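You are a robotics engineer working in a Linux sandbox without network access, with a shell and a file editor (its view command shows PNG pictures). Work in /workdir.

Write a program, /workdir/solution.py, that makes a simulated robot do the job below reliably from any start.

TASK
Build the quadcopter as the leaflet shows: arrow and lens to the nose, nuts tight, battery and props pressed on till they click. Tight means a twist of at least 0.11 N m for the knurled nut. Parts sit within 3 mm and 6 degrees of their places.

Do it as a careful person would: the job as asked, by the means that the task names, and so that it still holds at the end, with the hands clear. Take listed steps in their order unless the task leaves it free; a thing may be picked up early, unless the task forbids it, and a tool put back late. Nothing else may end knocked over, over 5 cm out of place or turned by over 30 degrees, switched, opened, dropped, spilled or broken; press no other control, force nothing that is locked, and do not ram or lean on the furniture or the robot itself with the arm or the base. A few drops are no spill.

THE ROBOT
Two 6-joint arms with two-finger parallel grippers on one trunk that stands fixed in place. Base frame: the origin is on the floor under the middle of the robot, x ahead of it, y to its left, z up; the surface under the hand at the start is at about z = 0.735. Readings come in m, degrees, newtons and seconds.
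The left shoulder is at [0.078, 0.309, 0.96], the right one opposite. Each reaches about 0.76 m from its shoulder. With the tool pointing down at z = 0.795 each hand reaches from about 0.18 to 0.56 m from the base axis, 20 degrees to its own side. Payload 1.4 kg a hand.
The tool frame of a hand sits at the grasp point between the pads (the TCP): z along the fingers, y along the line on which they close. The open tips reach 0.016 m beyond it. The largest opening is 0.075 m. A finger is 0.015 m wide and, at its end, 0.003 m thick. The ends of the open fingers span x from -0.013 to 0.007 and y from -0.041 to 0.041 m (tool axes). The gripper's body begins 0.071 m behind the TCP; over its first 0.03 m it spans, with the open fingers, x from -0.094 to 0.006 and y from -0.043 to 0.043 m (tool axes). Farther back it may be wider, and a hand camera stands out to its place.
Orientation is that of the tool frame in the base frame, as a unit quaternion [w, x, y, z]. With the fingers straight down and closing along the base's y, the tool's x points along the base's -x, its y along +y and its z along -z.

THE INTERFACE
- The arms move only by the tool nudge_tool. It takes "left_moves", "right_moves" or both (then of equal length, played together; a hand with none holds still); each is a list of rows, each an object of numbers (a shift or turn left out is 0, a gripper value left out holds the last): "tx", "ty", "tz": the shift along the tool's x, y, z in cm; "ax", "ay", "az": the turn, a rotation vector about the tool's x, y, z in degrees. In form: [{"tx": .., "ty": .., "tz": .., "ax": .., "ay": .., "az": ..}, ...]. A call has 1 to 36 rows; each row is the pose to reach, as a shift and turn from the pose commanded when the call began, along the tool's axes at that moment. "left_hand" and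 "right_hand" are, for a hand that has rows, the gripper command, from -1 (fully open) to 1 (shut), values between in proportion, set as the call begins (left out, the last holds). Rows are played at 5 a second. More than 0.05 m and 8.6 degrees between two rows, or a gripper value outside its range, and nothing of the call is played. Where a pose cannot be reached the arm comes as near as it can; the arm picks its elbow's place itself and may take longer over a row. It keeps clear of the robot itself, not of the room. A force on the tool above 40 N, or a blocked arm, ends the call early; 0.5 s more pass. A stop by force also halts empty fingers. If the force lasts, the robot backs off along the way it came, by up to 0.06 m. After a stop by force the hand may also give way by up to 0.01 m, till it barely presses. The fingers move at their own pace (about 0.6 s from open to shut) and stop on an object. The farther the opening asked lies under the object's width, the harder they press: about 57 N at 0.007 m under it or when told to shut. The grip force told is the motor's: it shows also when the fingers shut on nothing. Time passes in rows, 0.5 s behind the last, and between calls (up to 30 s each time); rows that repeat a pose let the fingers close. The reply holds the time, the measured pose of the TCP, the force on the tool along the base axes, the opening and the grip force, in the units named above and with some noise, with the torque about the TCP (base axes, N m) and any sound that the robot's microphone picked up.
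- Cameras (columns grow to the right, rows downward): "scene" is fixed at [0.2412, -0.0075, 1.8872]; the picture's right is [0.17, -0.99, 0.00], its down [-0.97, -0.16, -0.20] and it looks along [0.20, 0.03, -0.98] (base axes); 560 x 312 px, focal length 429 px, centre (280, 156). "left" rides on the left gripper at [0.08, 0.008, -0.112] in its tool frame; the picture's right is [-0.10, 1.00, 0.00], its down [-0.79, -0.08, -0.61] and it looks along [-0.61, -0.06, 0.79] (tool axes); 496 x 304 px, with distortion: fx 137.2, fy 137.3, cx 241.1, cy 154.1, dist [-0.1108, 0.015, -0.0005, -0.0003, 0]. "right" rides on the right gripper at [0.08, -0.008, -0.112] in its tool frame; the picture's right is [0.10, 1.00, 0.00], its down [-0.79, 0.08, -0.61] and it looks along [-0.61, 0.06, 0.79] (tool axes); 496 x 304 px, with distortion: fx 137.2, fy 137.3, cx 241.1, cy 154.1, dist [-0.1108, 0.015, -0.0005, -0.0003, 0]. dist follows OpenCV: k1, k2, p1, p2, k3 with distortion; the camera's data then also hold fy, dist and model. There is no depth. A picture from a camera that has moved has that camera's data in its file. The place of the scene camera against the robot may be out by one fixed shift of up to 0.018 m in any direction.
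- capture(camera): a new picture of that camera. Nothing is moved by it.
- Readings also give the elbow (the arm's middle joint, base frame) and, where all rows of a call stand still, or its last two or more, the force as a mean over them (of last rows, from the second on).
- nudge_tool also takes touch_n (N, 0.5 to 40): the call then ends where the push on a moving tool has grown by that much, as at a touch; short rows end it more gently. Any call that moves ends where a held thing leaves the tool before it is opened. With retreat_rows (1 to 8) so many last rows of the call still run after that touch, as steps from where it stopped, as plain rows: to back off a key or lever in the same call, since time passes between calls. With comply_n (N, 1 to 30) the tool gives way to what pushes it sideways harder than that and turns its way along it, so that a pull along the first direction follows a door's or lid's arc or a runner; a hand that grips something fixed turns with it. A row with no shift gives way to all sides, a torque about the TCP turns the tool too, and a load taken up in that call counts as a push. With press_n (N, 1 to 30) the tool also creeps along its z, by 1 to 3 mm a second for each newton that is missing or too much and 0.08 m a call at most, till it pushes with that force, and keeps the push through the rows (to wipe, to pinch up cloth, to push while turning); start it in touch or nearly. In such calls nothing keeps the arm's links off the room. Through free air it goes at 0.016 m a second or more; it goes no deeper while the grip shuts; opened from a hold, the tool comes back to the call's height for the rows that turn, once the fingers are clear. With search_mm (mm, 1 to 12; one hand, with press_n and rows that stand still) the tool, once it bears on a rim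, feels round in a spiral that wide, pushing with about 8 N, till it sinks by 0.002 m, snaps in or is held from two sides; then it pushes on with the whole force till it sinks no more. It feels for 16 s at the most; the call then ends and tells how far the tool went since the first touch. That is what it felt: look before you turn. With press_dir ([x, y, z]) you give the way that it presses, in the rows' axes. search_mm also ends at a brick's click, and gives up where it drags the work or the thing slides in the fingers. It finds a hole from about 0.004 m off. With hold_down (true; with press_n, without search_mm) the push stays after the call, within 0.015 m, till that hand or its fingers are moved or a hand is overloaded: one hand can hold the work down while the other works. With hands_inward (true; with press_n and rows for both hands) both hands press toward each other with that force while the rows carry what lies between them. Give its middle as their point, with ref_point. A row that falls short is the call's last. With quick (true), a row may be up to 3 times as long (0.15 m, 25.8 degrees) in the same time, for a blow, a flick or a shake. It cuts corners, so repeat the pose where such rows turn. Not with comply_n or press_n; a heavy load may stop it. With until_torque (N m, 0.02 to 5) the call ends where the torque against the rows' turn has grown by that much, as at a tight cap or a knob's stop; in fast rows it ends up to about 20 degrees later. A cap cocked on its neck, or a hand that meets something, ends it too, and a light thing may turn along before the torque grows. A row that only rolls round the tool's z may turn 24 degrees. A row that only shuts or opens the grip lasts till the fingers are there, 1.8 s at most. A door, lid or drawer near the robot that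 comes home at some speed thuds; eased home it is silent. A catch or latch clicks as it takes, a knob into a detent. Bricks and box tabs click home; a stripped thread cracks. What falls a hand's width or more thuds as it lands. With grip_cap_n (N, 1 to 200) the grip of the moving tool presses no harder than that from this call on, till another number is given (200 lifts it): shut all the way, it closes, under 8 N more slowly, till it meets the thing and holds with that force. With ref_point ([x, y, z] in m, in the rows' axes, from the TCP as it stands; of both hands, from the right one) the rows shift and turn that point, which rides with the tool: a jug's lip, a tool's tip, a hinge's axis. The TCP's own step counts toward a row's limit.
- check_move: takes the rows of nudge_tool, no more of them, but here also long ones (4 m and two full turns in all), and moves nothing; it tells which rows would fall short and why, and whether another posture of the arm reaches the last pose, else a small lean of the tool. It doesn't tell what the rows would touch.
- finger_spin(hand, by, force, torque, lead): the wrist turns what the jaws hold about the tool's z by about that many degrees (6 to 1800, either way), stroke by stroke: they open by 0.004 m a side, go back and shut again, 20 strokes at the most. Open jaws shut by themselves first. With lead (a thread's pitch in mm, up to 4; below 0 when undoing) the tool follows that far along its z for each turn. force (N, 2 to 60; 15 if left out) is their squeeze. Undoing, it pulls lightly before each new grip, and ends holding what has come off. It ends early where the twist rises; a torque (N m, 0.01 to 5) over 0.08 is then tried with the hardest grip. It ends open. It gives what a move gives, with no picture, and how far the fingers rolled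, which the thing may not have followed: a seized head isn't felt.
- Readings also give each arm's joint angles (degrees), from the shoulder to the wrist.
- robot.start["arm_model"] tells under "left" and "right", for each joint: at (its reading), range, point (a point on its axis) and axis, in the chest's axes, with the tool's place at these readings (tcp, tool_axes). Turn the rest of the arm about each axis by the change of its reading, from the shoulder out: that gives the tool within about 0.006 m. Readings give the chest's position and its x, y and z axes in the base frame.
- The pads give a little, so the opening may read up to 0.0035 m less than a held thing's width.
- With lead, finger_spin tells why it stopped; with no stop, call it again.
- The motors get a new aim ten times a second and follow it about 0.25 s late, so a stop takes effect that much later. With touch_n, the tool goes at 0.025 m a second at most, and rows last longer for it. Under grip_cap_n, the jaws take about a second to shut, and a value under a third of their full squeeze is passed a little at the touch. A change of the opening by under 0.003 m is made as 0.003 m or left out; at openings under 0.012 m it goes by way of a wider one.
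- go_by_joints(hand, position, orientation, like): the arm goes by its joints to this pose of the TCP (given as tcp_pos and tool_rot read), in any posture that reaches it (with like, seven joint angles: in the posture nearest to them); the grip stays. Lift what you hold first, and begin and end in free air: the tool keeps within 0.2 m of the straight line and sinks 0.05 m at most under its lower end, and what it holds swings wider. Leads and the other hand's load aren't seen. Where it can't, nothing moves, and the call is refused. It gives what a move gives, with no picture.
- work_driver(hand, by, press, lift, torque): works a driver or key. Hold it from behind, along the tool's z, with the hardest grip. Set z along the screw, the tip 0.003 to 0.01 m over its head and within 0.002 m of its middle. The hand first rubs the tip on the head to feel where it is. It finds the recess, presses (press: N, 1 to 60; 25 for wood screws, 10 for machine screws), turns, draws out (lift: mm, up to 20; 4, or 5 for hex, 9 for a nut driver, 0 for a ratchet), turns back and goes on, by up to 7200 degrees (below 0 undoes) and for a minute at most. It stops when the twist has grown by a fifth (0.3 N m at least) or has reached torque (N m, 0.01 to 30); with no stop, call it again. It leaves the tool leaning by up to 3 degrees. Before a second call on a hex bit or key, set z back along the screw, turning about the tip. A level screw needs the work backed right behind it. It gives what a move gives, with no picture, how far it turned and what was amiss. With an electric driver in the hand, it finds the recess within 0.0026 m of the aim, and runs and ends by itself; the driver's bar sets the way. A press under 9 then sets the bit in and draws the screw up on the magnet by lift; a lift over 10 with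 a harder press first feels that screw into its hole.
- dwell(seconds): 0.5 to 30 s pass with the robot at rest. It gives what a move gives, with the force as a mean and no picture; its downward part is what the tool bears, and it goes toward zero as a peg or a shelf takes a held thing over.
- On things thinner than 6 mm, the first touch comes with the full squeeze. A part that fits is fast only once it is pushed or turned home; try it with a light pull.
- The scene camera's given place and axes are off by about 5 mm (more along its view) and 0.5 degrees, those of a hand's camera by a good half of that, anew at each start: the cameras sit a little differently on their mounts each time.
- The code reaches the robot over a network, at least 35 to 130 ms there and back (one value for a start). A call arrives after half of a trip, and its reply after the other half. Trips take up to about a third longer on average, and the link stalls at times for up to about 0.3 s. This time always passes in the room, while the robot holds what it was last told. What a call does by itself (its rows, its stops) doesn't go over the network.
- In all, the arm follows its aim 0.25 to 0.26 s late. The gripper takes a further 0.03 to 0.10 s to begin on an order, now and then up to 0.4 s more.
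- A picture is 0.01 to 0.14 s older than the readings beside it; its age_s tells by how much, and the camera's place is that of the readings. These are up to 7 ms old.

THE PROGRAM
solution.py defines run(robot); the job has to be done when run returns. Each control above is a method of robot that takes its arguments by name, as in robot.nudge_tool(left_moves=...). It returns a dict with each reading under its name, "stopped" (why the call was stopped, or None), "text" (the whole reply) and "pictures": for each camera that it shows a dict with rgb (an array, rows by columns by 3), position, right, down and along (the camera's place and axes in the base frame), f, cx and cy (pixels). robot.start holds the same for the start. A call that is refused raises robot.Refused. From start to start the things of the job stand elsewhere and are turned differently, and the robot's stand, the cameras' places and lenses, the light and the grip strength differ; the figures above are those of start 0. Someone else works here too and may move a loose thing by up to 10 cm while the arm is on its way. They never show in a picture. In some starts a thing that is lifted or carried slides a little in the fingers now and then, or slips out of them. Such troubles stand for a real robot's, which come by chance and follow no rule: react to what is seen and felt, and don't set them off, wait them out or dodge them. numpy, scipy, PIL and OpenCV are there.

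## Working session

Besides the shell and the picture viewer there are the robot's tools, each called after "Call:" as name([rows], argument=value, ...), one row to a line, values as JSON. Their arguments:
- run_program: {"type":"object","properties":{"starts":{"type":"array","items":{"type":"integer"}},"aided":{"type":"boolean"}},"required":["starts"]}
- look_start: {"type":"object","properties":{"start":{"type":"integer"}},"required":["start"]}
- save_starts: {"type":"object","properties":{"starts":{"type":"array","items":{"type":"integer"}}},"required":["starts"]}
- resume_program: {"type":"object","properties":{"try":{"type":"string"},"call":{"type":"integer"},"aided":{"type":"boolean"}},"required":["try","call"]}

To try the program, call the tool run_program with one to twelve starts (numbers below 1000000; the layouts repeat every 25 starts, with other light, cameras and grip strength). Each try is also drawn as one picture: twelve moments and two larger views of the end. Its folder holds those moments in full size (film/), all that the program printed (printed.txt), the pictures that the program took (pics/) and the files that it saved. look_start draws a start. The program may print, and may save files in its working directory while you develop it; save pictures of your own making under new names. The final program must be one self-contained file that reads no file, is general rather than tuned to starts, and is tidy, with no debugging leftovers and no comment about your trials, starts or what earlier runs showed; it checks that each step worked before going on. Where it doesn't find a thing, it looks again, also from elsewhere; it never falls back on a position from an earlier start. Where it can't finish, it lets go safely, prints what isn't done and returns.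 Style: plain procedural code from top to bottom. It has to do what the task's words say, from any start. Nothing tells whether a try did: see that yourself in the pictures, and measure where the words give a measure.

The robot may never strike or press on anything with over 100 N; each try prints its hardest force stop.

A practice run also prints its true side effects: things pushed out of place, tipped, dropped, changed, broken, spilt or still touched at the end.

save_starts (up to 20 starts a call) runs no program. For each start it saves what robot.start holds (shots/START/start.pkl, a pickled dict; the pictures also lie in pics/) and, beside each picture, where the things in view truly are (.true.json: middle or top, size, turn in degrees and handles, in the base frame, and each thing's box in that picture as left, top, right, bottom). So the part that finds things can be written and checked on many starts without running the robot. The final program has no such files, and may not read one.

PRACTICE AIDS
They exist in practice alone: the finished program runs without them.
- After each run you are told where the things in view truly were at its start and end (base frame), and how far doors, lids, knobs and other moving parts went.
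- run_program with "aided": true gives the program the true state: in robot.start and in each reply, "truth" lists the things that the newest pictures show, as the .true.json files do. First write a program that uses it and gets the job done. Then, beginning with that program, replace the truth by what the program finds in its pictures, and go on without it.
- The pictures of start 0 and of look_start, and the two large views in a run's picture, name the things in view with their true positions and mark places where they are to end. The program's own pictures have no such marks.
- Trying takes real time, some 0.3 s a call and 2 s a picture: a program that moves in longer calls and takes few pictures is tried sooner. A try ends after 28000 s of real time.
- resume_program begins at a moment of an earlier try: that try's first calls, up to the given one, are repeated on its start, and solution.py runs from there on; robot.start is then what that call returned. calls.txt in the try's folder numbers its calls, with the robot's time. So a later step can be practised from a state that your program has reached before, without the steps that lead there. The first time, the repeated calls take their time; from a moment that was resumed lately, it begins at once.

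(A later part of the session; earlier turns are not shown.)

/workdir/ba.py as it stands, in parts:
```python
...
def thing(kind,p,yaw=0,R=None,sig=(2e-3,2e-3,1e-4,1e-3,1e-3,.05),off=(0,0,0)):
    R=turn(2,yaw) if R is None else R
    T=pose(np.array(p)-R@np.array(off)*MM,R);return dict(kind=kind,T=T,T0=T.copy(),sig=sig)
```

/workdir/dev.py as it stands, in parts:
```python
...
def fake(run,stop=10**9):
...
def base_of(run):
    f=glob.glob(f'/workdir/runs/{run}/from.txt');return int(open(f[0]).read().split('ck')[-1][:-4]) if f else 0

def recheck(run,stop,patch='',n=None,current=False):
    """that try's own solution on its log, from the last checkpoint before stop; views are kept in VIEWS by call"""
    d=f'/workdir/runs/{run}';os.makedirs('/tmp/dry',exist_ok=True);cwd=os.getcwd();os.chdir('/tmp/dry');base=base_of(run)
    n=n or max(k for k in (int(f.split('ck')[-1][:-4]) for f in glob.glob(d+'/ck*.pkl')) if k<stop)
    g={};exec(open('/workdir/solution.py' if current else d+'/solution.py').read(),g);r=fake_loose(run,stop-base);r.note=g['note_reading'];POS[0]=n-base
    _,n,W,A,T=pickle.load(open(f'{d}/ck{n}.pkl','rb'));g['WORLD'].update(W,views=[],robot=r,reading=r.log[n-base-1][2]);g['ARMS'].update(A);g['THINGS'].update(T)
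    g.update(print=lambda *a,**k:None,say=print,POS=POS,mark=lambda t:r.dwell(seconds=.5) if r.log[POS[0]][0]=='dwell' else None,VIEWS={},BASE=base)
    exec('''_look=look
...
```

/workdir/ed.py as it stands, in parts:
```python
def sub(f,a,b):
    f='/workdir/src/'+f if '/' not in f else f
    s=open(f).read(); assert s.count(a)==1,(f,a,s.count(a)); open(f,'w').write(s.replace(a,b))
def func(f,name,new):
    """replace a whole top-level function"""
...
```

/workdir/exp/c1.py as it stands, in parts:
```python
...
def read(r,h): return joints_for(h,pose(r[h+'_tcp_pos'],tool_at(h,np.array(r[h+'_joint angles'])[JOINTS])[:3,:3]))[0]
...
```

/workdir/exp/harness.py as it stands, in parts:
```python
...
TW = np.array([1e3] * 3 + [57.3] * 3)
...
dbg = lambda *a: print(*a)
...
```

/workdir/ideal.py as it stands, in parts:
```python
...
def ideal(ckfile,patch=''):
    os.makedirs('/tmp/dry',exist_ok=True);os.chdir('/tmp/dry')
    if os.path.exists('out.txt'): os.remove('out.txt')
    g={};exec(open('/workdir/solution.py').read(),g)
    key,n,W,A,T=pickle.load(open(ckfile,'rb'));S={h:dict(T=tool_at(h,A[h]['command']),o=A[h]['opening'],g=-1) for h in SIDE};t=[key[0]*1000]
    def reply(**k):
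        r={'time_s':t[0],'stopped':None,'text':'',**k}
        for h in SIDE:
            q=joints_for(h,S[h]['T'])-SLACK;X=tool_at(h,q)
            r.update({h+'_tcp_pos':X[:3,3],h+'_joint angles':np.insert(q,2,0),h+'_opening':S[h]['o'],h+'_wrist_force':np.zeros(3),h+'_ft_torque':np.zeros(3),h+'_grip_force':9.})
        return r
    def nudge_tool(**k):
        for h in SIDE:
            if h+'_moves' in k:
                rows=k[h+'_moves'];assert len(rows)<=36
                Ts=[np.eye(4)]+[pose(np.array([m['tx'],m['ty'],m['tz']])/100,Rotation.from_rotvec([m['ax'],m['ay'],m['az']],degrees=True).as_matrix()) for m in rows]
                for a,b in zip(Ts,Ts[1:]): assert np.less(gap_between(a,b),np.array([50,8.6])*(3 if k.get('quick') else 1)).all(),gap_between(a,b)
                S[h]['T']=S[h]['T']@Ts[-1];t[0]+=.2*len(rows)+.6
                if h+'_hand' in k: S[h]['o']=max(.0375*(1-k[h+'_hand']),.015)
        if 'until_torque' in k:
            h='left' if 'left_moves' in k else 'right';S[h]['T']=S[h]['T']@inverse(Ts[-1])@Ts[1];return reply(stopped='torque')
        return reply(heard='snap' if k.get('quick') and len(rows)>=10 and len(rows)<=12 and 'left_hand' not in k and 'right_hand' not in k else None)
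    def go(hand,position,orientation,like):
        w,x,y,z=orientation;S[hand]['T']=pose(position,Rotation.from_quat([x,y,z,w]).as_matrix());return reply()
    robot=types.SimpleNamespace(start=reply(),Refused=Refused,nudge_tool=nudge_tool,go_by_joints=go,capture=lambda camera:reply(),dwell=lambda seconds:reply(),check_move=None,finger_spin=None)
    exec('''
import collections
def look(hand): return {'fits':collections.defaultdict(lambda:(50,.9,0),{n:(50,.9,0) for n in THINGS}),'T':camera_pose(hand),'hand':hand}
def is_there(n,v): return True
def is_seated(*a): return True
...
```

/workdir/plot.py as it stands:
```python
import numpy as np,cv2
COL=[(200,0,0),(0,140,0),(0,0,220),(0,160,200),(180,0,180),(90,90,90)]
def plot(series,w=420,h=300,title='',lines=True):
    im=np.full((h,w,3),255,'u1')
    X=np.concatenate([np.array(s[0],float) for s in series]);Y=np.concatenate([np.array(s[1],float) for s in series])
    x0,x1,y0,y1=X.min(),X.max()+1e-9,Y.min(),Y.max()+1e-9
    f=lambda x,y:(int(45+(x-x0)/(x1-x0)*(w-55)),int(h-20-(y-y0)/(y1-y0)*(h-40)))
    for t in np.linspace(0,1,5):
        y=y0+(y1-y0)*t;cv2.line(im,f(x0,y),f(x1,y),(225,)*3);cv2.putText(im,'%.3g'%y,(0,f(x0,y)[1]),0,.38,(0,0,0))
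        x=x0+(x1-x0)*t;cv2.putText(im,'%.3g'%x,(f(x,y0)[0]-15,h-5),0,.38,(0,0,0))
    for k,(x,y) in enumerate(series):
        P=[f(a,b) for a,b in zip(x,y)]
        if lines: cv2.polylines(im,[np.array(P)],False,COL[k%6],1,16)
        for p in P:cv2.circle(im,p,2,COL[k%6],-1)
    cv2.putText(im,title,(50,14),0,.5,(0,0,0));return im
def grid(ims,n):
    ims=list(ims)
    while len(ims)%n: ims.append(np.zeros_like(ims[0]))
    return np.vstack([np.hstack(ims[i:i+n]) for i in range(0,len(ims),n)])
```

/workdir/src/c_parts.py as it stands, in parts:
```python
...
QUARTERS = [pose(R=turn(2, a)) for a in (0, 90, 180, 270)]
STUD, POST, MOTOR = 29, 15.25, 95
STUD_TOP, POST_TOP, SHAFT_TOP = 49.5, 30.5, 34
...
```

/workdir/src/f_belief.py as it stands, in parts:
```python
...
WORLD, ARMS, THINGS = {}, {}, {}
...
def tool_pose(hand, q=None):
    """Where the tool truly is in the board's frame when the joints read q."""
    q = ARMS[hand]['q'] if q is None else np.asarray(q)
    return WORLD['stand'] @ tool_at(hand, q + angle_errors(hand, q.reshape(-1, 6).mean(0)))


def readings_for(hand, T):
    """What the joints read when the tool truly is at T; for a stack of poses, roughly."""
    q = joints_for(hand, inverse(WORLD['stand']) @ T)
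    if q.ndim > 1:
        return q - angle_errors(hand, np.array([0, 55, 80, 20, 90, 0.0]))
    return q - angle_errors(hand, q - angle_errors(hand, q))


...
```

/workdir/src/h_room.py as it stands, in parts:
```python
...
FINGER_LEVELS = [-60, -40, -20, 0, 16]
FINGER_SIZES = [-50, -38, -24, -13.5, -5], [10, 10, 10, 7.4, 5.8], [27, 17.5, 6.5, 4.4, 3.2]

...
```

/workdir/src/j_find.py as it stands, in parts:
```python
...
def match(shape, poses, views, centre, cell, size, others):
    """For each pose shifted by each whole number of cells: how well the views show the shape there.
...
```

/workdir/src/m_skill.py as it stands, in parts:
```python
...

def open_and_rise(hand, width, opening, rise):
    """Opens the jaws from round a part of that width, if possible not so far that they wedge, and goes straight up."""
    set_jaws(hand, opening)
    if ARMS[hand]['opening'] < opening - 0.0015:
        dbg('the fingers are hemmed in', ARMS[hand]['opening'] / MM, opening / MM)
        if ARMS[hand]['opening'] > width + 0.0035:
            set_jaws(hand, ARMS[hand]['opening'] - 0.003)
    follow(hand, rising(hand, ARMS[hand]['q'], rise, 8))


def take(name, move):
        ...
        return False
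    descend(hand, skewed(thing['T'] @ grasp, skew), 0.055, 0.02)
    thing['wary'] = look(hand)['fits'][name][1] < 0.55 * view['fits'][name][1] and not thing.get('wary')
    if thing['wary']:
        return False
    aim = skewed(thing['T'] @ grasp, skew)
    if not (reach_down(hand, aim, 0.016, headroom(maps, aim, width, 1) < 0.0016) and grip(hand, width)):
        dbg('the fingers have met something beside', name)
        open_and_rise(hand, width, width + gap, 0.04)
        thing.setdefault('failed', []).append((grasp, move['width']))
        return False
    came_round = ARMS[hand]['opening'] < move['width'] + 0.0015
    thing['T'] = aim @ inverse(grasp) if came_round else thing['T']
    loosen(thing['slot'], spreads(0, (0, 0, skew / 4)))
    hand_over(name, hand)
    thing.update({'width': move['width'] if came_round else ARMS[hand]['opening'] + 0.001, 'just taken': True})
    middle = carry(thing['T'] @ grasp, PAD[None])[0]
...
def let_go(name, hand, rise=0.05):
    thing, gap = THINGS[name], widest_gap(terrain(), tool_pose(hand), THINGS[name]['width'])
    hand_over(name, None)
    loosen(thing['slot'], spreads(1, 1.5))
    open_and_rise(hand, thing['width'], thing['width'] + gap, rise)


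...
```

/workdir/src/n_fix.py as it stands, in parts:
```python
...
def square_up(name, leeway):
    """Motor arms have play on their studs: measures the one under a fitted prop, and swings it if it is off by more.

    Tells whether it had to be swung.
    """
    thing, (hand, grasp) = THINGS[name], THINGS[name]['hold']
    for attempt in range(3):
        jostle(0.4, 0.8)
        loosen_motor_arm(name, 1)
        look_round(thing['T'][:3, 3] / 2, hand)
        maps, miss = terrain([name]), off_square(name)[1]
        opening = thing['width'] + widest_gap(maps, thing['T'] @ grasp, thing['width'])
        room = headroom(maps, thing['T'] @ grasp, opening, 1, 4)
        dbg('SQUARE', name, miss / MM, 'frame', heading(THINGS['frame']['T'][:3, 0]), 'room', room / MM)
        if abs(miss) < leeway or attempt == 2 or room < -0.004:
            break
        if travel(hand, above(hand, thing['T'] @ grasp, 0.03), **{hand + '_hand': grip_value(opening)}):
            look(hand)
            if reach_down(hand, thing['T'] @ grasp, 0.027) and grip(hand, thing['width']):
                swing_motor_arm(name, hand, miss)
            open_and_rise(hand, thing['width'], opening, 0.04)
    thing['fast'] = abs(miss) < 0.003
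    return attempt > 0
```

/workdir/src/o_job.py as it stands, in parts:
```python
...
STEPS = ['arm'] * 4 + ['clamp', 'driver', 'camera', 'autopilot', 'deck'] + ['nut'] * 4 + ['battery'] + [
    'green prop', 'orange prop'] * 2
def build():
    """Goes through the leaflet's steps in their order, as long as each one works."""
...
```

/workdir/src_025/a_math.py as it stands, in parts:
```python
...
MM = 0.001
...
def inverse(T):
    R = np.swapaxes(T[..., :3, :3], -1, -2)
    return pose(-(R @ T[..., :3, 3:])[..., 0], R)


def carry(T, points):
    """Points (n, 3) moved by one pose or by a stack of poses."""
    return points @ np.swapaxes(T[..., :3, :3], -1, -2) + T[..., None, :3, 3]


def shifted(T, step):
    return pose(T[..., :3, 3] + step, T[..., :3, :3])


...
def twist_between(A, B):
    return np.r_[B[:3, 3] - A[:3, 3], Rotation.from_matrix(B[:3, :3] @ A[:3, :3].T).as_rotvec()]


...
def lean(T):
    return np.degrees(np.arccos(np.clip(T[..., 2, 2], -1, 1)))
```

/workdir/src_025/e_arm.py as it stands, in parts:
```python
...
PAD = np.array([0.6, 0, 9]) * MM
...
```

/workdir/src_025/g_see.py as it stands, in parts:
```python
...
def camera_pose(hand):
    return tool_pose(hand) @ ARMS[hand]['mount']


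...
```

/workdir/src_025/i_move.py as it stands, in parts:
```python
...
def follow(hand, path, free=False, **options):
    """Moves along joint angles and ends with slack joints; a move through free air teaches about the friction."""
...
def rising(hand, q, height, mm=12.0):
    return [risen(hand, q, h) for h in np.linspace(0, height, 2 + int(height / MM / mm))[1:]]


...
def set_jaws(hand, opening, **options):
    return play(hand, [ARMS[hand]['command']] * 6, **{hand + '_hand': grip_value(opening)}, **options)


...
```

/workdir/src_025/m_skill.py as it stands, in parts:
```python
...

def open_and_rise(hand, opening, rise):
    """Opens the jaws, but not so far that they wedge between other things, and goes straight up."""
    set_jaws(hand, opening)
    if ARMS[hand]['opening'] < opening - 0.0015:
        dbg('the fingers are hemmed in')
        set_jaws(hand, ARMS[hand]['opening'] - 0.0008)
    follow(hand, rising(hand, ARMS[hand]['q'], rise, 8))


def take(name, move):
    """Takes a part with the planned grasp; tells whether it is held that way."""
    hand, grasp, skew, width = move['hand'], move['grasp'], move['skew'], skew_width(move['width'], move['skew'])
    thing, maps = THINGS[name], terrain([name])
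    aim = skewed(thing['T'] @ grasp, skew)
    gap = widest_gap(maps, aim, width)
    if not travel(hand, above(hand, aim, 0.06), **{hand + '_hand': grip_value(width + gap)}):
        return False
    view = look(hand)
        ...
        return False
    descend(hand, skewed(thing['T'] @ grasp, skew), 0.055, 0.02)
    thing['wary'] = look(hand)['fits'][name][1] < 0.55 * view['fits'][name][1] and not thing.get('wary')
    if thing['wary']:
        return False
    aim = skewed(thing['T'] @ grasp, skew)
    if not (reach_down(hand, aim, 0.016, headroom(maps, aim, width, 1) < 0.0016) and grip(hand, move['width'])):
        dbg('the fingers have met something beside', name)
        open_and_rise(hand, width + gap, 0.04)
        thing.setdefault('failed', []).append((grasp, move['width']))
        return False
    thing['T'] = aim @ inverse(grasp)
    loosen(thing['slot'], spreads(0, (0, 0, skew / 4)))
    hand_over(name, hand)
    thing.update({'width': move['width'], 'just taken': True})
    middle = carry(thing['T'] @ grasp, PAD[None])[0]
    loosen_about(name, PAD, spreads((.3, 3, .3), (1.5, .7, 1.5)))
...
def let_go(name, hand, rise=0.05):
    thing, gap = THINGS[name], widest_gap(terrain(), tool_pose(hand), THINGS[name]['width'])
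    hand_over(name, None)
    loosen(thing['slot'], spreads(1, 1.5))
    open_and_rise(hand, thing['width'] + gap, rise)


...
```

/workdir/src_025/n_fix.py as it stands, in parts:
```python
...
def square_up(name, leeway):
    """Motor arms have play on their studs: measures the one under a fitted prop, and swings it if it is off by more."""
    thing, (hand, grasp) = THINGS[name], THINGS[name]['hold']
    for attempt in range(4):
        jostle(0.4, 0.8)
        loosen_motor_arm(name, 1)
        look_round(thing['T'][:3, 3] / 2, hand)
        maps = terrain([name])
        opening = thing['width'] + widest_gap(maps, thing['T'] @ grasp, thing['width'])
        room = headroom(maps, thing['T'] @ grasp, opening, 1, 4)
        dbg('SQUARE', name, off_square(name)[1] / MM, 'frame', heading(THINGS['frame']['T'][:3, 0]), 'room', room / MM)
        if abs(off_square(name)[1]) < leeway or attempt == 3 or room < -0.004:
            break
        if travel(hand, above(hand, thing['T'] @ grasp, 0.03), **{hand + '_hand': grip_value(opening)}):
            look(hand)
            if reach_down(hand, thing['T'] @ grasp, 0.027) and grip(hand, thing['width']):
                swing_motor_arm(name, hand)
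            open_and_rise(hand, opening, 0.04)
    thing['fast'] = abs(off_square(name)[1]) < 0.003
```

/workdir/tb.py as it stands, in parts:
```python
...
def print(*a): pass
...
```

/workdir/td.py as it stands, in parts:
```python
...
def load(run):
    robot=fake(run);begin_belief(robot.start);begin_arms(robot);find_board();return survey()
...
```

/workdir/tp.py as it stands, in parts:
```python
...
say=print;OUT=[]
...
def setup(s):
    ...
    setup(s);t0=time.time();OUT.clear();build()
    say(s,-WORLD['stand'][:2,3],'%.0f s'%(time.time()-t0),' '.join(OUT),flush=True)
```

```bash
sleep 60; cat /tmp/ts2.txt /tmp/tp1.txt
```

```text
== 025_start145 16 20 s
   nut 1 -- 0.73 [0.3, 0.3, 0.3]
   nut 2 -- 0.75 [0.3, 0.3, 0.29]
   nut 3 -- 0.83 [0.3, 0.3, 0.3]
   nut 4 -- 0.43 [0.3, 0.3, 0.3]
== 025_start129 16 17 s
   nut 1 -- 0.77 [0.3, 0.3, 0.21]
   nut 2 d=[-0.3 -0.1  0. ] yaw -0 tilt 0/0 0.76 [0.3, 0.3, 0.3]
   nut 3 d=[0.4 0.5 0. ] yaw 0 tilt 0/0 0.85 [0.3, 0.3, 0.3]
   nut 4 -- 0.58 [0.3, 0.3, 0.3]
== 024_start109 16 16 s
   nut 1 d=[0.2 0.4 0. ] yaw 0 tilt 0/0 0.90 [0.3, 0.3, 0.3]
   nut 2 d=[0.1 0.1 0. ] yaw 0 tilt 0/0 0.89 [0.3, 0.3, 0.3]
   nut 3 d=[-0.4  0.5  0. ] yaw 0 tilt 0/0 0.79 [0.3, 0.3, 0.3]
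   nut 4 d=[-1.1  1.7 -0.1] yaw 0 tilt 90/90 0.40 [0.1, 0.1, 0.1]
== 024_start117 16 17 s
   nut 1 -- 0.86 [0.3, 0.3, 0.3]
   nut 2 -- 0.79 [0.3, 0.3, 0.3]
   nut 3 -- 0.68 [0.3, 0.3, 0.3]
   nut 4 -- 0.37 [0.1, 0.1, 0.1]
17 [ 0.57 -0.02] 80 s nut2:3.0R15>15_ arm4:2.9R50>50 arm2:4.5L15>15_ arm2:2.9L50>50 arm3:1.6L30>30 arm1:3.7L45>45_ arm1:1.5R25>25 cla:2.2R35>35 dri:2.9L40>40 cam:1.7L35>35 aut:3.7L34>45_ aut:2.0R40>40 dec:4.6R35>35_ dec:1.8R40>40 nut1:1.8R40>40 [r100/45] nut3:1.9R30>30 [r115/30] nut2:2.0L45>45 [l90/50] nut4:3.9R25>40_ nut4:1.6L35>35 [l100/40] bat:3.1R35>35 gre2:7.0R40>36_ gre2:4.5L45>45 ora1:4.1R40>40 gre1:3.9R41>36_ gre1:1.4R10>10 ora2:3.6R46>45_ ora2:1.5L15>15
19 [ 0.52 -0.07] 111 s dri:2.6R5>5_ arm1:2.7R45>45 arm4:6.0L5>5_ arm4:4.7R40>40 arm3:1.5L30>30 arm2:2.4L10>10_ arm2:1.2R15>15 cla:1.8R29>30 dri:1.4R25>25 cam:2.7L30>30_ cam:1.2R15>15 aut:2.4L44>45 dec:1.5R30>30 nut1:1.5R30>30 [r115/25] nut4:1.6R35>35 [r95/35] nut2:1.3R20>20 [r220/10] nut3:4.6L11>55_ nut3:1.4R25>25 [r220/10] bat:2.0R25>25 gre2:7.8R0>1_ gre2:6.0L50>40_ gre2:3.9L40>40 ora2:5.0R49>40_ ora2:2.9R30>30 gre1:5.1R1>1_ gre1:3.3L50>40_ gre1:1.2R0>0 ora1:5.2R6>6_ ora1:3.5R35>55_ ora1:1.4L10>10
22 [0.47 0.08] 117 s gre1:6.3R8>9_ arm2:1.5L30>30 arm3:1.6L25>25 arm1:1.4L5>5 arm4:1.2L5>10 cla:1.3L20>20 dri:1.3L20>20 cam:1.4L20>20 aut:1.9L8>10 dec:1.8R40>40 nut3:1.4L25>25 [l220/10] nut2:3.5L20>20 [l155/15] nut4:1.2L15>15 [l225/0] nut1:1.4R25>25 [l220/10] bat:2.9R30>30 gre2:4.7R26>51_ gre2:2.3L25>25 **LOST orange prop 2** ora1:5.6R21>44_ ora1:2.9R30>30 gre1:3.3R50>40_ gre1:1.2R5>5 **LOST orange prop 2**
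23 [ 0.58 -0.07] 61 s aut:4.4R45>45_ arm2:3.2R50>50 arm3:4.7L0>0_ arm3:3.4L50>50 arm1:4.8L35>35m arm1:1.7L35>35 arm4:5.9L15>15_ arm4:4.3R25>25 cla:2.1R30>30 dri:3.4L28>35_ dri:1.9R35>35 cam:4.8L50>50_ <skew25> cam:1.5R25>25 aut:2.0R35>35 dec:4.4R20>20_ dec:1.7R35>35 nut2:1.7R40>40 [r100/40] nut3:1.8R30>30 [r125/25] nut1:1.9R45>45 [r90/50] nut4:1.7R30>30 [r105/30] bat:2.8R35>35 gre1:7.6R30>60_ gre1:5.4L50>50 ora2:6.0R34>55_ ora2:3.9R40>40 gre2:3.5R47>45_ gre2:1.3R10>10 ora1:2.4R15>15
7 [ 0.46 -0.12] 228 s dri:2.3R5>5_ aut:2.7R30>30_ arm1:2.0R45>45 arm4:2.5L5>5_ arm4:1.4R20>20 arm3:1.4L25>25 arm2:2.5L5>5_ arm2:1.2R5>5 cla:1.2R14>15 dri:1.2R15>15 cam:1.7L35>35 aut:1.2R15>15 dec:1.3R20>20 nut4:1.3R20>20 [r220/10] nut1:1.3R20>20 [r220/10] nut2:1.3R5>5 [r230/0] nut3:4.3R4>4_ nut3:3.2L45>32_ nut3:1.2R10>10 [r230/0] bat:1.5R10>10 gre2:5.1R29>46_ gre2:2.8R35>35 ora1:5.8R9>54_ ora1:2.1R20>20 gre1:1.1R1>0 ora2:11.8R52>52_ ora2:3.6L28>48_ ora2:1.2R0>0
```

```bash
cd /workdir && for r in 119 142 132 129; do grep -E "MARK nut" runs/025_start$r/out.txt | tr '\n' ' '; echo; done; cat > i2.py <<'E'
import sys
f=sys.argv[1];sys.argv=['x'];__name__='x'
exec(open('/workdir/ideal.py').read())
out=ideal(os.path.abspath(f),'''
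_sd=slide_down;SEEN=set()
def slide_down(name,p):
    if 'nut' in name and name in SEEN: return
    SEEN.add(name);_sd(name,p)
def screw_down(name): return True
''')
print('\n'.join(l[:150] for l in out.splitlines() if any(k in l for k in('PLAN','MARK','UPSIDE','Not done','built','Error','SQUARE'))))
E
```

```text
[321] MARK nut 1 t=694 real=1291 [396] MARK nut 2 t=923 real=2520 [472] MARK nut 3 t=1215 real=3349 [576] MARK nut 4 t=1593 real=4169 
[381] MARK nut 1 t=804 real=1676 [464] MARK nut 2 t=1144 real=3389 [554] MARK nut 3 t=1413 real=4170 [648] MARK nut 4 t=1770 real=5152 
[375] MARK nut 1 t=807 real=1594 [439] MARK nut 2 t=1004 real=2340 [495] MARK nut 3 t=1195 real=2802 [609] MARK nut 4 t=1637 real=3653 
[511] MARK nut 1 t=1114 real=2323 [605] MARK nut 2 t=1493 real=4034 [700] MARK nut 3 t=1786 real=4902 [790] MARK nut 4 t=2149 real=5859 
```

```bash
cd /workdir && sed -i 's#/tmp/dry#/tmp/dry%d'"'"'%os.getpid()+'"'"'#g' ideal.py && grep -n "tmp/dry" ideal.py | cut -c1-200 && (timeout 550 python3 i2.py runs/025_start119/ck321.pkl > /tmp/a.txt 2>&1 & timeout 550 python3 i2.py runs/025_start142/ck381.pkl > /tmp/b.txt 2>&1; wait); cat /tmp/a.txt /tmp/b.txt
```

```text
5:    os.makedirs('/tmp/dry%d'%os.getpid()+'',exist_ok=True);os.chdir('/tmp/dry%d'%os.getpid()+'')
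Traceback (most recent call last):
  File "/workdir/i2.py", line 4, in <module>
    out=ideal(os.path.abspath(f),'''
  File "<string>", line 8, in ideal
_pickle.UnpicklingError: invalid load key, '\x0a'.
Traceback (most recent call last):
  File "/workdir/i2.py", line 4, in <module>
    out=ideal(os.path.abspath(f),'''
  File "<string>", line 8, in ideal
_pickle.UnpicklingError: invalid load key, '\x0a'.
```

```bash
cd /workdir && sed -i 's/^f=sys/CKF=sys/; s/abspath(f)/abspath(CKF)/' i2.py && (timeout 560 python3 i2.py runs/025_start119/ck321.pkl > /tmp/a.txt 2>&1 & timeout 560 python3 i2.py runs/025_start142/ck381.pkl > /tmp/b.txt 2>&1; wait); cat /tmp/a.txt /tmp/b.txt
```

```text
Traceback (most recent call last):
  File "<string>", line 2562, in run
  File "<string>", line 2502, in run
  File "<string>", line 2482, in build
  File "<string>", line 2482, in <genexpr>
  File "<string>", line 2428, in fit
  File "<string>", line 1923, in take
IndexError: list index out of range

[0] MARK nut 1 t=694 real=0
[0] PLAN nut 1 right (29 -29) 1 1.5 16.5 30 30
IndexError: list index out of range
Traceback (most recent call last):
  File "<string>", line 2562, in run
  File "<string>", line 2502, in run
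  File "<string>", line 2482, in build
  File "<string>", line 2482, in <genexpr>
  File "<string>", line 2428, in fit
  File "<string>", line 1923, in take
IndexError: list index out of range

[0] MARK nut 1 t=804 real=0
[0] PLAN nut 1 right (29 -29) 1 1.8 16.5 40 40
IndexError: list index out of range
```

```bash
cd /workdir && python3 - <<'E'
s=open('ideal.py').read()
s=s.replace("def look(hand): return {'fits':collections.defaultdict(lambda:(50,.9,0),{n:(50,.9,0) for n in THINGS}),'T':camera_pose(hand),'hand':hand}","def look(hand):\n    WORLD['views']=[{'fits':collections.defaultdict(lambda:(50,.9,0),{n:(50,.9,0) for n in THINGS}),'T':camera_pose(hand),'hand':hand}];return WORLD['views'][0]")
open('ideal.py','w').write(s)
E
(timeout 560 python3 i2.py runs/025_start119/ck321.pkl > /tmp/a.txt 2>&1 & timeout 560 python3 i2.py runs/025_start142/ck381.pkl > /tmp/b.txt 2>&1; wait); cat /tmp/a.txt /tmp/b.txt
```

```text
[0] MARK nut 1 t=694 real=0
[0] PLAN nut 1 right (29 -29) 1 1.5 16.5 30 30
[11] UPSIDE DOWN nut 1 -3.0
[11] PLAN nut 1 right False 3 6.6 16.5 30 36
[15] PLAN nut 1 right False 2 4.2 16.5 50 40
[26] PLAN nut 1 right (29 -29) 1 2.0 16.5 30 30
[39] MARK nut 4 t=801 real=116
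[39] PLAN nut 4 right (29 29) 1 1.6 16.5 35 35
[51] UPSIDE DOWN nut 4 -1.7
[51] PLAN nut 4 right False 3 6.2 16.5 35 31
[55] PLAN nut 4 right False 2 4.3 16.5 50 40
[66] PLAN nut 4 right (29 29) 1 2.1 16.5 35 35
[80] MARK nut 2 t=914 real=198
[80] PLAN nut 2 right (-29 -29) 1 1.3 16.5 20 19.9
[91] UPSIDE DOWN nut 2 -3.0
[91] NOPLAN nut 2 right
[95] PLAN nut 2 right False 3 6.4 16.5 40 36
[107] PLAN nut 2 right False 2 4.1 16.5 35 42
[118] PLAN nut 2 right (-29 -29) 1 1.8 16.5 20 19.9
[131] MARK nut 3 t=1046 real=369
[131] PLAN nut 3 left False 3 7.1 16.5 6.0 6.2
[145] PLAN nut 3 right False 2 3.2 16.5 50 40
[157] PLAN nut 3 right (-29 29) 1 1.4 16.5 25 25
[169] UPSIDE DOWN nut 3 -3.0
[169] PLAN nut 3 right False 3 6.8 16.5 25 40
[173] PLAN nut 3 right False 2 4.4 16.5 15.5 62
[184] PLAN nut 3 right (-29 29) 1 1.9 16.5 25 25
[197] MARK battery t=1230 real=493
[197] PLAN battery right (0.00 0.00) 1 2.0 32 25 25
[212] MARK green prop 2 t=1265 real=493
[212] PLAN green prop 2 right False 2 7.7 14.4 3.7 59
[223] PLAN green prop 2 left (95 95) 1 3.9 14.4 40 40
[239] MARK orange prop 2 t=1336 real=501
[239] PLAN orange prop 2 right False 2 5.1 14.4 50 40
[252] PLAN orange prop 2 right (95 -95) 1 2.9 14.4 30 30
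[267] MARK green prop 1 t=1411 real=513
[267] PLAN green prop 1 right False 3 5.1 20.0 1.8 0.99
[278] PLAN green prop 1 left False 2 3.3 14.4 50 40
[292] PLAN green prop 1 right (-95 -95) 1 1.2 14.4 0.00 0.18
[309] MARK orange prop 1 t=1527 real=528
[309] PLAN orange prop 1 right False 3 5.4 20.0 3.5 6.0
[319] PLAN orange prop 1 left False 2 3.6 14.4 50 40
[333] PLAN orange prop 1 left (-95 95) 1 1.4 14.4 10.0 10.1
[348] MARK check t=1632 real=541
[352] SQUARE green prop 1 -1.3 frame 0.06 room 28
[356] SQUARE green prop 2 0.62 frame 0.06 room 18.7
[358] SQUARE orange prop 1 -0.63 frame 0.06 room 22
[362] SQUARE orange prop 2 1.2 frame 0.06 room 1.4
[362] MARK end t=1679 real=541
[364] The quadcopter is built.
[0] MARK nut 1 t=804 real=0
[0] PLAN nut 1 right (29 -29) 1 1.8 16.5 40 40
[11] UPSIDE DOWN nut 1 -3.0
[11] PLAN nut 1 right False 3 6.3 16.5 40 26
[15] PLAN nut 1 left False 2 4.4 16.5 50 40
[27] PLAN nut 1 right (29 -29) 1 2.3 16.5 40 40
[41] MARK nut 2 t=915 real=51
[41] PLAN nut 2 right (-29 -29) 1 1.9 16.5 30 30
[52] UPSIDE DOWN nut 2 -3.0
[52] PLAN nut 2 right False 3 7.1 16.5 30 36
[56] PLAN nut 2 right False 2 4.6 16.5 50 40
[66] PLAN nut 2 right (-29 -29) 1 2.4 16.5 30 30
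[78] MARK nut 3 t=1014 real=108
[78] PLAN nut 3 left (29 29) 1 2.0 16.5 45 45
[92] UPSIDE DOWN nut 3 -3.0
[92] PLAN nut 3 left False 3 6.4 16.5 45 22
[96] PLAN nut 3 right False 2 4.6 16.5 50 40
[108] PLAN nut 3 left (29 29) 1 2.5 16.5 45 45
[123] MARK nut 4 t=1137 real=146
[123] PLAN nut 4 right False 2 4.2 16.5 6.3 60
[135] PLAN nut 4 left (-29 29) 1 1.6 16.5 35 35
[149] UPSIDE DOWN nut 4 -1.9
[149] PLAN nut 4 left False 3 6.1 16.5 35 31
[153] PLAN nut 4 right False 2 4.2 16.5 50 40
[165] PLAN nut 4 left (-29 29) 1 2.1 16.5 35 35
[180] MARK battery t=1290 real=187
[180] PLAN battery right (0.00 0.00) 1 3.1 32 35 35
[197] MARK green prop 2 t=1330 real=188
[197] PLAN green prop 2 right False 2 6.9 14.4 44 45
[208] PLAN green prop 2 left (95 95) 1 4.5 14.4 45 45
[225] MARK orange prop 1 t=1411 real=196
[225] PLAN orange prop 1 right (95 -95) 1 4.1 14.4 39 40
[241] MARK green prop 1 t=1450 real=199
[241] PLAN green prop 1 right False 2 3.7 14.4 44 45
[252] PLAN green prop 1 right (-95 -95) 1 1.4 14.4 10.0 10.2
[266] MARK orange prop 2 t=1515 real=204
[266] PLAN orange prop 2 right False 2 3.6 14.4 46 45
[277] PLAN orange prop 2 left (-95 95) 1 1.5 14.4 15.0 15.0
[294] MARK check t=1592 real=209
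[298] SQUARE green prop 1 -0.23 frame -0.19 room 24
[302] SQUARE green prop 2 -1.1 frame -0.19 room 15.1
[306] SQUARE orange prop 1 -1.2 frame -0.19 room 18.7
[310] SQUARE orange prop 2 -1.8 frame -0.19 room 22
[358] SQUARE orange prop 2 -1.8 frame -0.19 room 22
[406] SQUARE orange prop 2 -1.8 frame -0.19 room 22
[406] MARK check t=1790 real=210
[410] SQUARE green prop 1 -0.23 frame -0.19 room 24
[414] SQUARE green prop 2 -1.1 frame -0.19 room 15.1
[418] SQUARE orange prop 1 -1.2 frame -0.19 room 18.7
[422] SQUARE orange prop 2 -1.8 frame -0.19 room 22
[422] MARK end t=1843 real=211
[424] The quadcopter is built.
```

```bash
cd /workdir && grep -B3 -A3 "hemmed" runs/025*/out.txt | cut -c1-200 | head -80; python3 - <<'E'
exec(open('dev.py').read())
import re
for d in sorted(glob.glob('runs/025*')):
    cs=[int(m.group(1)) for m in re.finditer(r'\[(\d+)\] the fingers are hemmed',open(d+'/out.txt').read())]
    if not cs: continue
    log=fake(d[5:]).log
    for c in cs:
        print(d,c)
        for i in range(c-2,c+2):
            n,k,r=log[i]
            if n!='nudge_tool': continue
            h='left' if 'left_moves' in k else 'right'
            print('   ',i+1,'cmd',round((1-k[h+'_hand'])*37.5,1) if h+'_hand' in k else None,'open',r[h+'_opening']*1e3,'grip',r[h+'_grip_force'],r[h+'_wrist_force'])
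E
```

```text
runs/025_start123/out.txt-[157]    down (2.2 -1.1 2.5 -0.53 -0.66 0.24) (-1.8 0.78 0.88)
runs/025_start123/out.txt-[158]    down (2.2 -0.94 2.9 -0.32 -0.60 -1.4) (-1.2 0.99 1.1)
runs/025_start123/out.txt-[159]    down (1.0 -2.4 1.0 -0.89 -0.59 1.2) (-0.00 -0.10 0.30)
runs/025_start123/out.txt:[160] the fingers are hemmed in
runs/025_start123/out.txt-[163] seated? 39 0.32 (1.8 -1.7 0.54 -0.73 -0.62 1.1)
runs/025_start123/out.txt-[163] PLAN arm 2 left (29 -29) 1 5.1 16.0 51 50
runs/025_start123/out.txt-[165] there? 61 0.89 0.15 ((0.15 0.61 (3.1 0.67)))
--
runs/025_start129/out.txt-[172]    down (0.20 -2.4 25 -0.31 0.13 -0.07) (-1.00 -0.58 -1.0)
runs/025_start129/out.txt-[173]    down (-1.1 -0.48 12.7 0.02 0.30 -0.19) (-1.4 -0.97 -0.52)
runs/025_start129/out.txt-[174]    down (0.45 -0.93 0.91 -0.03 0.11 -0.15) (-1.1 -0.48 0.29)
runs/025_start129/out.txt:[175] the fingers are hemmed in
runs/025_start129/out.txt-[178] seated? 34 0.31 (0.37 -1.1 0.48 -0.04 0.18 -0.27)
runs/025_start129/out.txt-[178] PLAN arm 2 right (29 29) 1 4.4 16.0 50 50
runs/025_start129/out.txt-[180] there? 65 0.54 0.22 ((0.31 1.5 (21 12.9)))
--
runs/025_start145/out.txt-[105]    down (-2.7 0.47 19.4 0.33 0.66 0.08) (-1.1 0.41 -0.41)
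runs/025_start145/out.txt-[106]    down (-2.5 1.1 3.0 0.28 0.57 0.18) (0.92 0.39 -1.4)
runs/025_start145/out.txt-[107]    down (0.21 0.17 0.48 0.13 -0.22 -0.01) (-3.8 1.4 1.8)
runs/025_start145/out.txt:[108] the fingers are hemmed in
runs/025_start145/out.txt-[111] seated? 36 0.09 (0.20 -0.60 0.33 0.22 -0.27 0.21)
runs/025_start145/out.txt-[111] PLAN arm 1 right (29 -29) 1 7.9 28 55 55
runs/025_start145/out.txt-[115] there? 134 0.10 -0.18 ((-0.03 2.4 (97 62)))
--
runs/025_start145/out.txt-[244]    down (1.9 0.88 2.6 -0.21 -0.44 0.38) (2.5 -0.42 0.43)
runs/025_start145/out.txt-[245]    down (2.2 -1.1 2.9 -0.09 -0.13 -1.3) (-2.5 1.1 0.56)
runs/025_start145/out.txt-[246]    down (1.9 -1.4 0.62 -0.70 -0.34 1.4) (-0.90 0.01 -0.21)
runs/025_start145/out.txt:[247] the fingers are hemmed in
runs/025_start145/out.txt-[250] seated? 39 0.18 (1.3 -2.6 0.61 -0.41 -0.32 0.79)
runs/025_start145/out.txt-[250] PLAN arm 1 right (29 -29) 1 13.4 28 55 55
runs/025_start145/out.txt-[254] there? 147 0.13 0.02 ((0.06 92 (41 95)))
runs/025_start123 160
    159 cmd None open 15.2 grip 57.5 [0.0, -0.1, 0.3]
    160 cmd 21.0 open 17.2 grip 0.1 [0.2, 0.8, 0.8]
    161 cmd 16.4 open 16.0 grip 9.1 [-0.6, 0.0, -0.4]
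    162 cmd None open 16.0 grip 9.7 [-1.3, 0.7, -0.1]
runs/025_start129 175
    174 cmd None open 15.100000000000001 grip 56.9 [-1.1, -0.5, 0.3]
    175 cmd 21.0 open 17.4 grip 0.1 [-1.6, -0.8, -0.7]
    176 cmd 16.6 open 15.8 grip 8.1 [-0.6, 0.0, -1.3]
    177 cmd None open 15.8 grip 8.1 [0.3, -0.4, -2.0]
runs/025_start145 108
    107 cmd None open 15.2 grip 58.1 [-3.8, 1.4, 1.8]
    108 cmd 21.0 open 17.0 grip 0.0 [-0.7, 0.1, 0.0]
    109 cmd 16.2 open 15.8 grip 10.6 [-0.1, 0.0, -0.4]
    110 cmd None open 15.8 grip 10.1 [2.0, -1.0, 0.3]
runs/025_start145 247
    246 cmd None open 15.2 grip 58.2 [-0.9, 0.0, -0.2]
    247 cmd 21.0 open 17.0 grip 0.0 [0.2, -0.1, -0.2]
    248 cmd 16.2 open 15.8 grip 10.0 [2.2, -1.2, -0.8]
    249 cmd None open 15.8 grip 9.7 [-1.0, 0.2, -1.3]
```

```bash
cd /workdir; python3 - <<'E'
exec(open('dev.py').read())
import re
for d in sorted(glob.glob('runs/02[0-4]*')):
    try: log=fake(d[5:]).log
    except Exception as e: continue
    base=base_of(d[5:]);txt=open(d+'/out.txt').read().splitlines()
    for i,(n,k,r) in enumerate(log):
        if n!='nudge_tool' or isinstance(r,str): continue
        h='left' if 'left_moves' in k else 'right'
        if h+'_hand' in k and len(k[h+'_moves'])==6 and not k.get('quick'):
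            c=(1-k[h+'_hand'])*37.5;o=r[h+'_opening']*1e3
            if c>5 and o<c-1.5:
                nxt=[l for l in txt if re.match(r'\[(\d+)\]',l) and i+base<int(re.match(r'\[(\d+)\]',l).group(1))<=i+base+8][:3]
                r2=log[i+1][2]
                print(d[5:],i+1+base,'cmd %.1f open %.1f then %.1f'%(c,o,r2[h+'_opening']*1e3),' // '.join(x[:90] for x in nxt))
E
```

```text
021_start103 376 cmd 23.0 open 20.5 then 23.1 [378] seated? 111 0.84 (0.37 1.0 -0.27 0.04 0.64 -0.43) // [379] MARK clamp t=871 real=1344 // [379] PLAN clamp left (0.00 0.00) 1 2.1 13.4 30 30
024_start109 75 cmd 23.0 open 17.9 then 17.9 [77] seated? 31 0.03 (-0.09 0.31 -0.79 0.21 -0.08 0.09) // [77] PLAN arm 1 left (29 -29) 1 3.1 16.0 50 50 // [79] there? 62 0.21 0.06 ((0.19 90 (150 144)))
024_start110 311 cmd 46.0 open 41.1 then 45.9 [313] seated? 130 0.74 (-0.41 -0.69 0.82 0.09 0.43 -0.65) // [314] MARK deck t=737 real=1357 // [314] PLAN deck right (0.00 0.00) 1 1.3 44 14.9 15.0
```

```bash
cd /workdir && cat > w1.py <<'E'
exec(open('dev.py').read())
for run,c in (('025_start123',160),('025_start129',175),('025_start145',108),('025_start145',247),('024_start109',75),('021_start103',376)):
    try: g=recheck(run,c)
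    except Exception as e: print(run,e);continue
    log=fake(run).log;h='left' if 'left_moves' in log[c-1][1] else 'right'
    T=g['tool_pose'](h);F=THINGS['frame']['T'];o=log[c-1][2][h+'_opening']*1e3
    print(run,c,h,'tilt %.0f'%(180-lean(T)),'open',o)
    for lab,P,top in (('post',POST,POST_TOP),('stud',STUD,STUD_TOP)):
      for Q in QUARTERS:
        pts=carry(inverse(T)@F@Q,np.array([(P,P,z) for z in np.arange(top,3,-1.)])*MM)/MM
        back,front,thick=(np.interp(pts[:,2],FINGER_LEVELS,v) for v in FINGER_SIZES)
        r=1.5 if lab=='post' else 2.4
        ins=(pts[:,0]>back-r)&(pts[:,0]<front+r)&(pts[:,2]<16)
        if ins.any():
            gap=abs(pts[:,1])-r-o/2-thick;i=np.where(ins,gap,99).argmin()
            print('   ',lab,pts[i],'thick %.1f gap %.1f'%(thick[i],gap[i]),'back %.0f'%back[i])
        elif abs(pts[0,1])<30: print('   ',lab,'top',pts[0],'outside; back %.0f'%back[0])
E
timeout 550 python3 w1.py 2>&1 | tail -50
```

```text
025_start123 160 left tilt 1 open 17.2
025_start129 175 right tilt 50 open 17.4
    post [-11.26  -0.19  -3.65] thick 4.8 gap -14.8 back -15
    post [  2.51  21.3  -20.35] thick 6.7 gap 4.4 back -24
    post top [ 16.35  -0.34 -36.79] outside; back -36
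    post [  2.58 -21.83 -20.09] thick 6.6 gap 5.1 back -24
    stud top [-38.3   -0.22  -0.87] outside; back -14
    stud [-12.12  40.65 -32.62] thick 13.4 gap 16.1 back -33
    stud top [ 14.2   -0.51 -63.89] outside; back -50
    stud [-11.99 -41.37 -32.14] thick 13.2 gap 17.1 back -32
025_start145 108 left tilt 51 open 17.0
    post [  1.94  21.73 -20.64] thick 6.9 gap 4.9 back -24
    post top [ 15.24   0.06 -37.49] outside; back -36
    post [  1.58 -21.4  -20.66] thick 6.9 gap 4.5 back -24
    post [-11.72   0.27  -3.82] thick 4.8 gap -14.5 back -16
    stud [-12.72  41.31 -32.51] thick 13.4 gap 17.0 back -33
    stud top [ 12.56   0.1  -64.54] outside; back -50
    stud [-13.42 -40.71 -32.55] thick 13.4 gap 16.4 back -33
    stud top [-38.7    0.5   -0.51] outside; back -14
025_start145 247 left tilt 50 open 17.0
    post top [51.87 22.89 25.32] outside; back -5
    post top [65.41  1.14  8.78] outside; back -9
    post top [ 51.19 -20.24  25.24] outside; back -5
    post top [37.64  1.51 41.79] outside; back -5
    stud top [ 63.4    1.22 -18.33] outside; back -23
    stud top [10.59  1.93 44.43] outside; back -5
024_start109 75 left tilt 51 open 17.9
    post [  1.98  21.73 -20.31] thick 6.7 gap 4.6 back -24
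    post top [ 15.79   0.18 -36.9 ] outside; back -36
    post [  2.19 -21.41 -20.19] thick 6.6 gap 4.3 back -24
    post [-11.62   0.14  -3.6 ] thick 4.8 gap -15.1 back -15
    stud [-12.79  41.07 -32.43] thick 13.3 gap 16.4 back -33
    stud top [ 13.47   0.1  -63.99] outside; back -50
    stud [-12.39 -40.95 -32.22] thick 13.2 gap 16.4 back -33
    stud top [-38.65   0.02  -0.65] outside; back -14
021_start103 376 left tilt 36 open 20.5
    post [ 8.63 -0.43 -3.18] thick 4.7 gap -16.1 back -15
    post [ -8.81 -22.05 -15.76] thick 6.1 gap 4.2 back -22
    post [-26.4   -0.54 -28.34] thick 11.1 gap -22.3 back -30
    post [ -8.95  21.08 -15.76] thick 6.1 gap 3.3 back -22
    stud top [35.51 -0.35 -7.26] outside; back -17
    stud [  2.33 -41.46 -31.19] thick 12.7 gap 16.2 back -32
    stud [-31.1   -0.56 -55.12] thick 24.7 gap -36.8 back -47
    stud [  2.08  40.56 -31.2 ] thick 12.7 gap 15.3 back -32
```

```bash
cd /workdir && cat > w2.py <<'E'
exec(open('dev.py').read())
for d in sorted(glob.glob('runs/02[1-5]*')):
    cks=sorted(int(f.split('ck')[-1][:-4]) for f in glob.glob(d+'/ck*.pkl'))
    if not cks: continue
    T=pickle.load(open(f'{d}/ck{cks[-1]}.pkl','rb'))[4];row=[]
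    for n,t in T.items():
        if 'hold' in t and t['placed'] and t['kind'] in('arm','clamp','driver','camera','autopilot'):
            tool=t['seat']@t['hold'][1];res=[]
            for th in ([27,17.5,6.5,4.4,3.2],[27,17.5,11,4.4,3.2]):
                best=99;at=None
                for P,top,r in ((POST,POST_TOP,1.5),(STUD,STUD_TOP,2.4)):
                  for Q in QUARTERS:
                    pts=carry(inverse(tool)@Q,np.array([(P,P,z) for z in np.arange(top,3,-1.)])*MM)/MM
                    back,front,thick=(np.interp(pts[:,2],FINGER_LEVELS,v) for v in (*FINGER_SIZES[:2],th))
                    ins=(pts[:,0]>back)&(pts[:,0]<front)&(pts[:,2]<16)&(abs(pts[:,1])>t['width']*500)
                    if ins.any():
                        gap=np.where(ins,2*(abs(pts[:,1])-r-thick)-t['width']*1e3,99)
                        if gap.min()<best: best=gap.min();at=pts[gap.argmin()]
                res.append(best)
            if res[1]<6: row.append('%s t%.0f old %.1f new %.1f at (%.0f %.0f %.0f)'%(n,180-lean(tool),*res,*at))
    print(d[5:],' | '.join(row))
E
python3 w2.py
```

```text
021_start100 
021_start101 
021_start102 
021_start103 
021_start104 
021_start105 
021_start106 
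021_start107 
024_start108 
024_start109 
024_start110 
024_start111 
024_start112 
024_start113 
024_start114 
024_start115 
024_start116 
024_start117 
024_start120 
024_start121 
025_start118 
025_start119 
025_start122 
025_start123 
025_start124 
025_start125 
025_start128 camera t35 old 8.8 new 5.2 at (7 35 -32)
025_start129 
025_start131 
025_start132 
025_start142 
025_start145 
```

```bash
cd /workdir && python3 - <<'E'
exec(open('/workdir/ed.py').read())
sub('h_room.py',"[27, 17.5, 6.5, 4.4, 3.2]","[27, 17.5, 11, 4.4, 3.2]")
func('m_skill.py','open_and_rise','''
def open_and_rise(hand, opening, rise):
    """Opens the jaws and goes straight up.

    Fingers that wedge between other things would lift them, so they are opened anew, less far, and drawn back first.
    """
    set_jaws(hand, opening)
    room = ARMS[hand]['opening']
    if room < opening - 0.0015:
        set_jaws(hand, 0)
        set_jaws(hand, max(room - 0.0015, ARMS[hand]['opening'] + 0.003))
        dbg('the fingers are hemmed in', room / MM, opening / MM, ARMS[hand]['opening'] / MM)
        tool = tool_pose(hand)
        follow(hand, [readings_for(hand, shifted(tool, -back * tool[:3, 2] * [1, 1, 0])) for back in (0.004, 0.008, 0.011)])
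        dbg('drawn back', ARMS[hand]['opening'] / MM, twist_between(tool, tool_pose(hand)) * TW)
    follow(hand, rising(hand, ARMS[hand]['q'], rise, 8))
''')
sub('m_skill.py',"open_and_rise(hand, thing['width'], thing['width'] + gap, rise)","open_and_rise(hand, thing['width'] + gap, rise)")
sub('m_skill.py',"open_and_rise(hand, width, width + gap, 0.04)","open_and_rise(hand, width + gap, 0.04)")
sub('n_fix.py',"open_and_rise(hand, thing['width'], opening, 0.04)","open_and_rise(hand, opening, 0.04)")
E
sed -i 's/say(s,-WORLD/say(s,-WORLD/' tp.py; cat > tpa.py <<'E'
import sys
ARGS=sys.argv[1:];sys.argv=['x'];__name__='x'
exec(open('tp.py').read())
STEPS[:]=STEPS[:9]
_pl=plan
def plan(name,*a):
    m=_pl(name,*a)
    if m and 'arm' in name and m['seat'] is not None: OUT.append('x%.0f'%(carry(m['grasp'],PAD[None])[0,0]*1e3))
    return m
for s in ARGS:
    setup(s);t0=time.time();OUT.clear();build()
    say(s,-WORLD['stand'][:2,3],'%.0f s'%(time.time()-t0),' '.join(OUT),flush=True)
E
(timeout 570 python3 tpa.py 20 21 23 3 4 > /tmp/a.txt 2>&1 & timeout 570 python3 tpa.py 8 9 14 17 0 1 15 > /tmp/b.txt 2>&1; wait); cat /tmp/a.txt /tmp/b.txt
```

```text
20 [ 0.63 -0.02] 20 s bat:6.9R50>50_ arm2:7.8L20>20_ arm2:6.1R10>10_ x-3 arm2:4.7R50>50 arm4:10.5L30>30m x93 arm4:7.4R55>55m x25 arm3:2.0L40>40 arm1:5.9L45>45m x55 arm1:2.1R35>35 cla:2.6R45>45 dri:5.9R45>45 cam:3.9L45>45_ cam:1.9R40>40 aut:5.2L40>40_ aut:3.3R50>50 dec:2.7R50>50
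21 [ 0.62 -0.07] 32 s dec:3.8R40>40_ nut1:3.5L30>30_ nut2:3.2R10>10_ arm1:4.7L0>0_ x-3 arm1:3.4R50>50 arm4:9.0L20>20_ x93 arm4:6.0R55>55m arm3:2.9L1>0_ x25 arm3:1.6R35>35 arm2:5.8L49>50_ x40 arm2:2.9L35>35 cla:2.4R40>40 dri:2.8R40>40 cam:2.5L54>55 aut:4.4L44>50_ aut:2.3R45>45 dec:2.0R45>45
23 [ 0.58 -0.07] 25 s aut:4.4R45>45_ arm2:3.3L0>0_ x25 arm2:2.1R50>50 arm3:5.1L0>0_ x-3 arm3:3.9L50>50 arm1:4.8L35>35m x25 arm1:1.7L35>35 arm4:5.9L15>15_ x25 arm4:4.3R25>25 cla:2.1R30>30 dri:3.4L28>35_ dri:1.9R35>35 cam:4.8L50>50_ <skew25> cam:1.5R25>25 aut:2.0R35>35 dec:4.4R20>20_ dec:1.7R35>35
3 [0.57 0.08] 20 s dri:3.0L3>5_ gre1:5.9R45>45_ x25 arm3:2.2L45>45 arm4:5.1L1>0_ x25 arm4:3.9L50>50 x25 arm2:1.3L25>25 arm1:4.9L40>40m x25 arm1:1.7R35>35 cla:2.1L30>30 dri:1.8L30>30 cam:2.7L30>30 aut:3.2L13>5_ aut:1.7L30>30 dec:4.7R35>35_ dec:1.9L40>40
4 [0.57 0.03] 39 s dec:5.2R35>35_ nut1:3.1R20>20_ nut3:3.0L15>15_ x12 arm1:2.5L45>45 arm3:4.6L0>0_ x-3 arm3:3.4R50>50 arm2:4.3L25>25m x25 arm2:1.4L25>25 arm4:2.7L5>5_ x25 arm4:1.6R35>35 cla:2.2L30>30 dri:2.2L30>35 cam:3.8L45>45_ cam:1.5L30>30 aut:2.0L32>40 dec:2.4R45>45
8 [ 0.55 -0.07] 28 s aut:3.6L40>40_ arm2:3.6L25>25_ x25 arm2:2.0R45>45 arm4:4.5L0>0_ x-3 arm4:3.2L50>50 arm1:5.0L45>45m x25 arm1:1.6L35>35 arm3:7.1L28>45m x25 arm3:1.3R20>20 cla:2.1R30>30 dri:1.8R29>30 cam:3.0L20>20_ cam:1.3R25>25 aut:1.7R30>30 dec:1.7R40>40
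9 [ 0.56 -0.02] 9 s x-3 arm1:3.0L45>45 arm4:3.5L10>10_ x25 arm4:2.2R50>50 arm3:2.6L10>10_ x25 arm3:1.4R25>25 x25 arm2:2.2L50>50 cla:2.2R35>35 dri:2.2R35>35 cam:3.2L30>30 aut:2.4L44>45 dec:4.4R20>20_ dec:1.8R40>40
14 [ 0.57 -0.02] 26 s nut2:3.1L15>15_ gre1:7.1R46>31_ x12 arm2:3.4L45>45 arm3:3.9L25>25_ x25 arm3:2.4R50>50 x25 arm4:2.1L25>25 arm1:3.6L50>50_ x25 arm1:1.4R30>30 cla:2.2R35>35 dri:2.4R40>40 cam:3.5L30>30_ cam:1.6L35>35 aut:2.5L53>45 dec:4.5R20>20_ dec:1.9R45>45
17 [ 0.57 -0.02] 26 s nut2:3.0R15>15_ x-3 arm4:3.3R50>50 arm3:4.5L20>20_ x-3 arm3:3.0L50>50 x25 arm2:1.6L30>30 arm1:3.8L45>45_ x25 arm1:1.6R25>25 cla:2.2R35>35 dri:2.9L40>40 cam:1.7L35>35 aut:3.7L33>45_ aut:1.9R40>40 dec:4.6R35>35_ dec:1.8R40>40
0 [ 0.51 -0.02] 30 s aut:3.1L30>30_ gre2:5.6R40>36_ x25 arm2:2.3L45>45 arm4:3.2L10>10_ x25 arm4:1.9R45>45 x25 arm1:4.4L20>20 arm3:10.6L5>5m arm3:7.9L29>52m x25 arm3:4.3R15>15 cla:2.0R25>25 dri:1.6R25>25 cam:2.2L25>25 aut:1.6R25>25 dec:1.5R35>35
1 [ 0.52 -0.02] 36 s nut4:2.7L15>15_ arm1:5.1L25>25m x25 arm1:2.2L50>50 arm4:6.0L0>0_ x25 arm4:4.9R45>45 x25 arm2:1.4L20>20 arm3:2.4L5>5_ x25 arm3:1.3R20>20 cla:2.0R25>25 dri:1.6R25>25 cam:2.4L25>25 aut:1.9L40>40 dec:1.5R35>35
15 [ 0.51 -0.02] 52 s cam:3.1L40>40_ nut1:2.6R10>10_ x25 arm2:2.5L45>45 arm4:3.0L5>5_ x25 arm4:1.8R40>40 x25 arm1:1.8L40>40 arm3:7.6L4>3m arm3:5.0L36>41m x25 arm3:1.2R15>15 cla:2.0R30>30 dri:1.5R25>25 cam:1.3R20>20 aut:2.4L47>40 dec:1.6R30>30
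```

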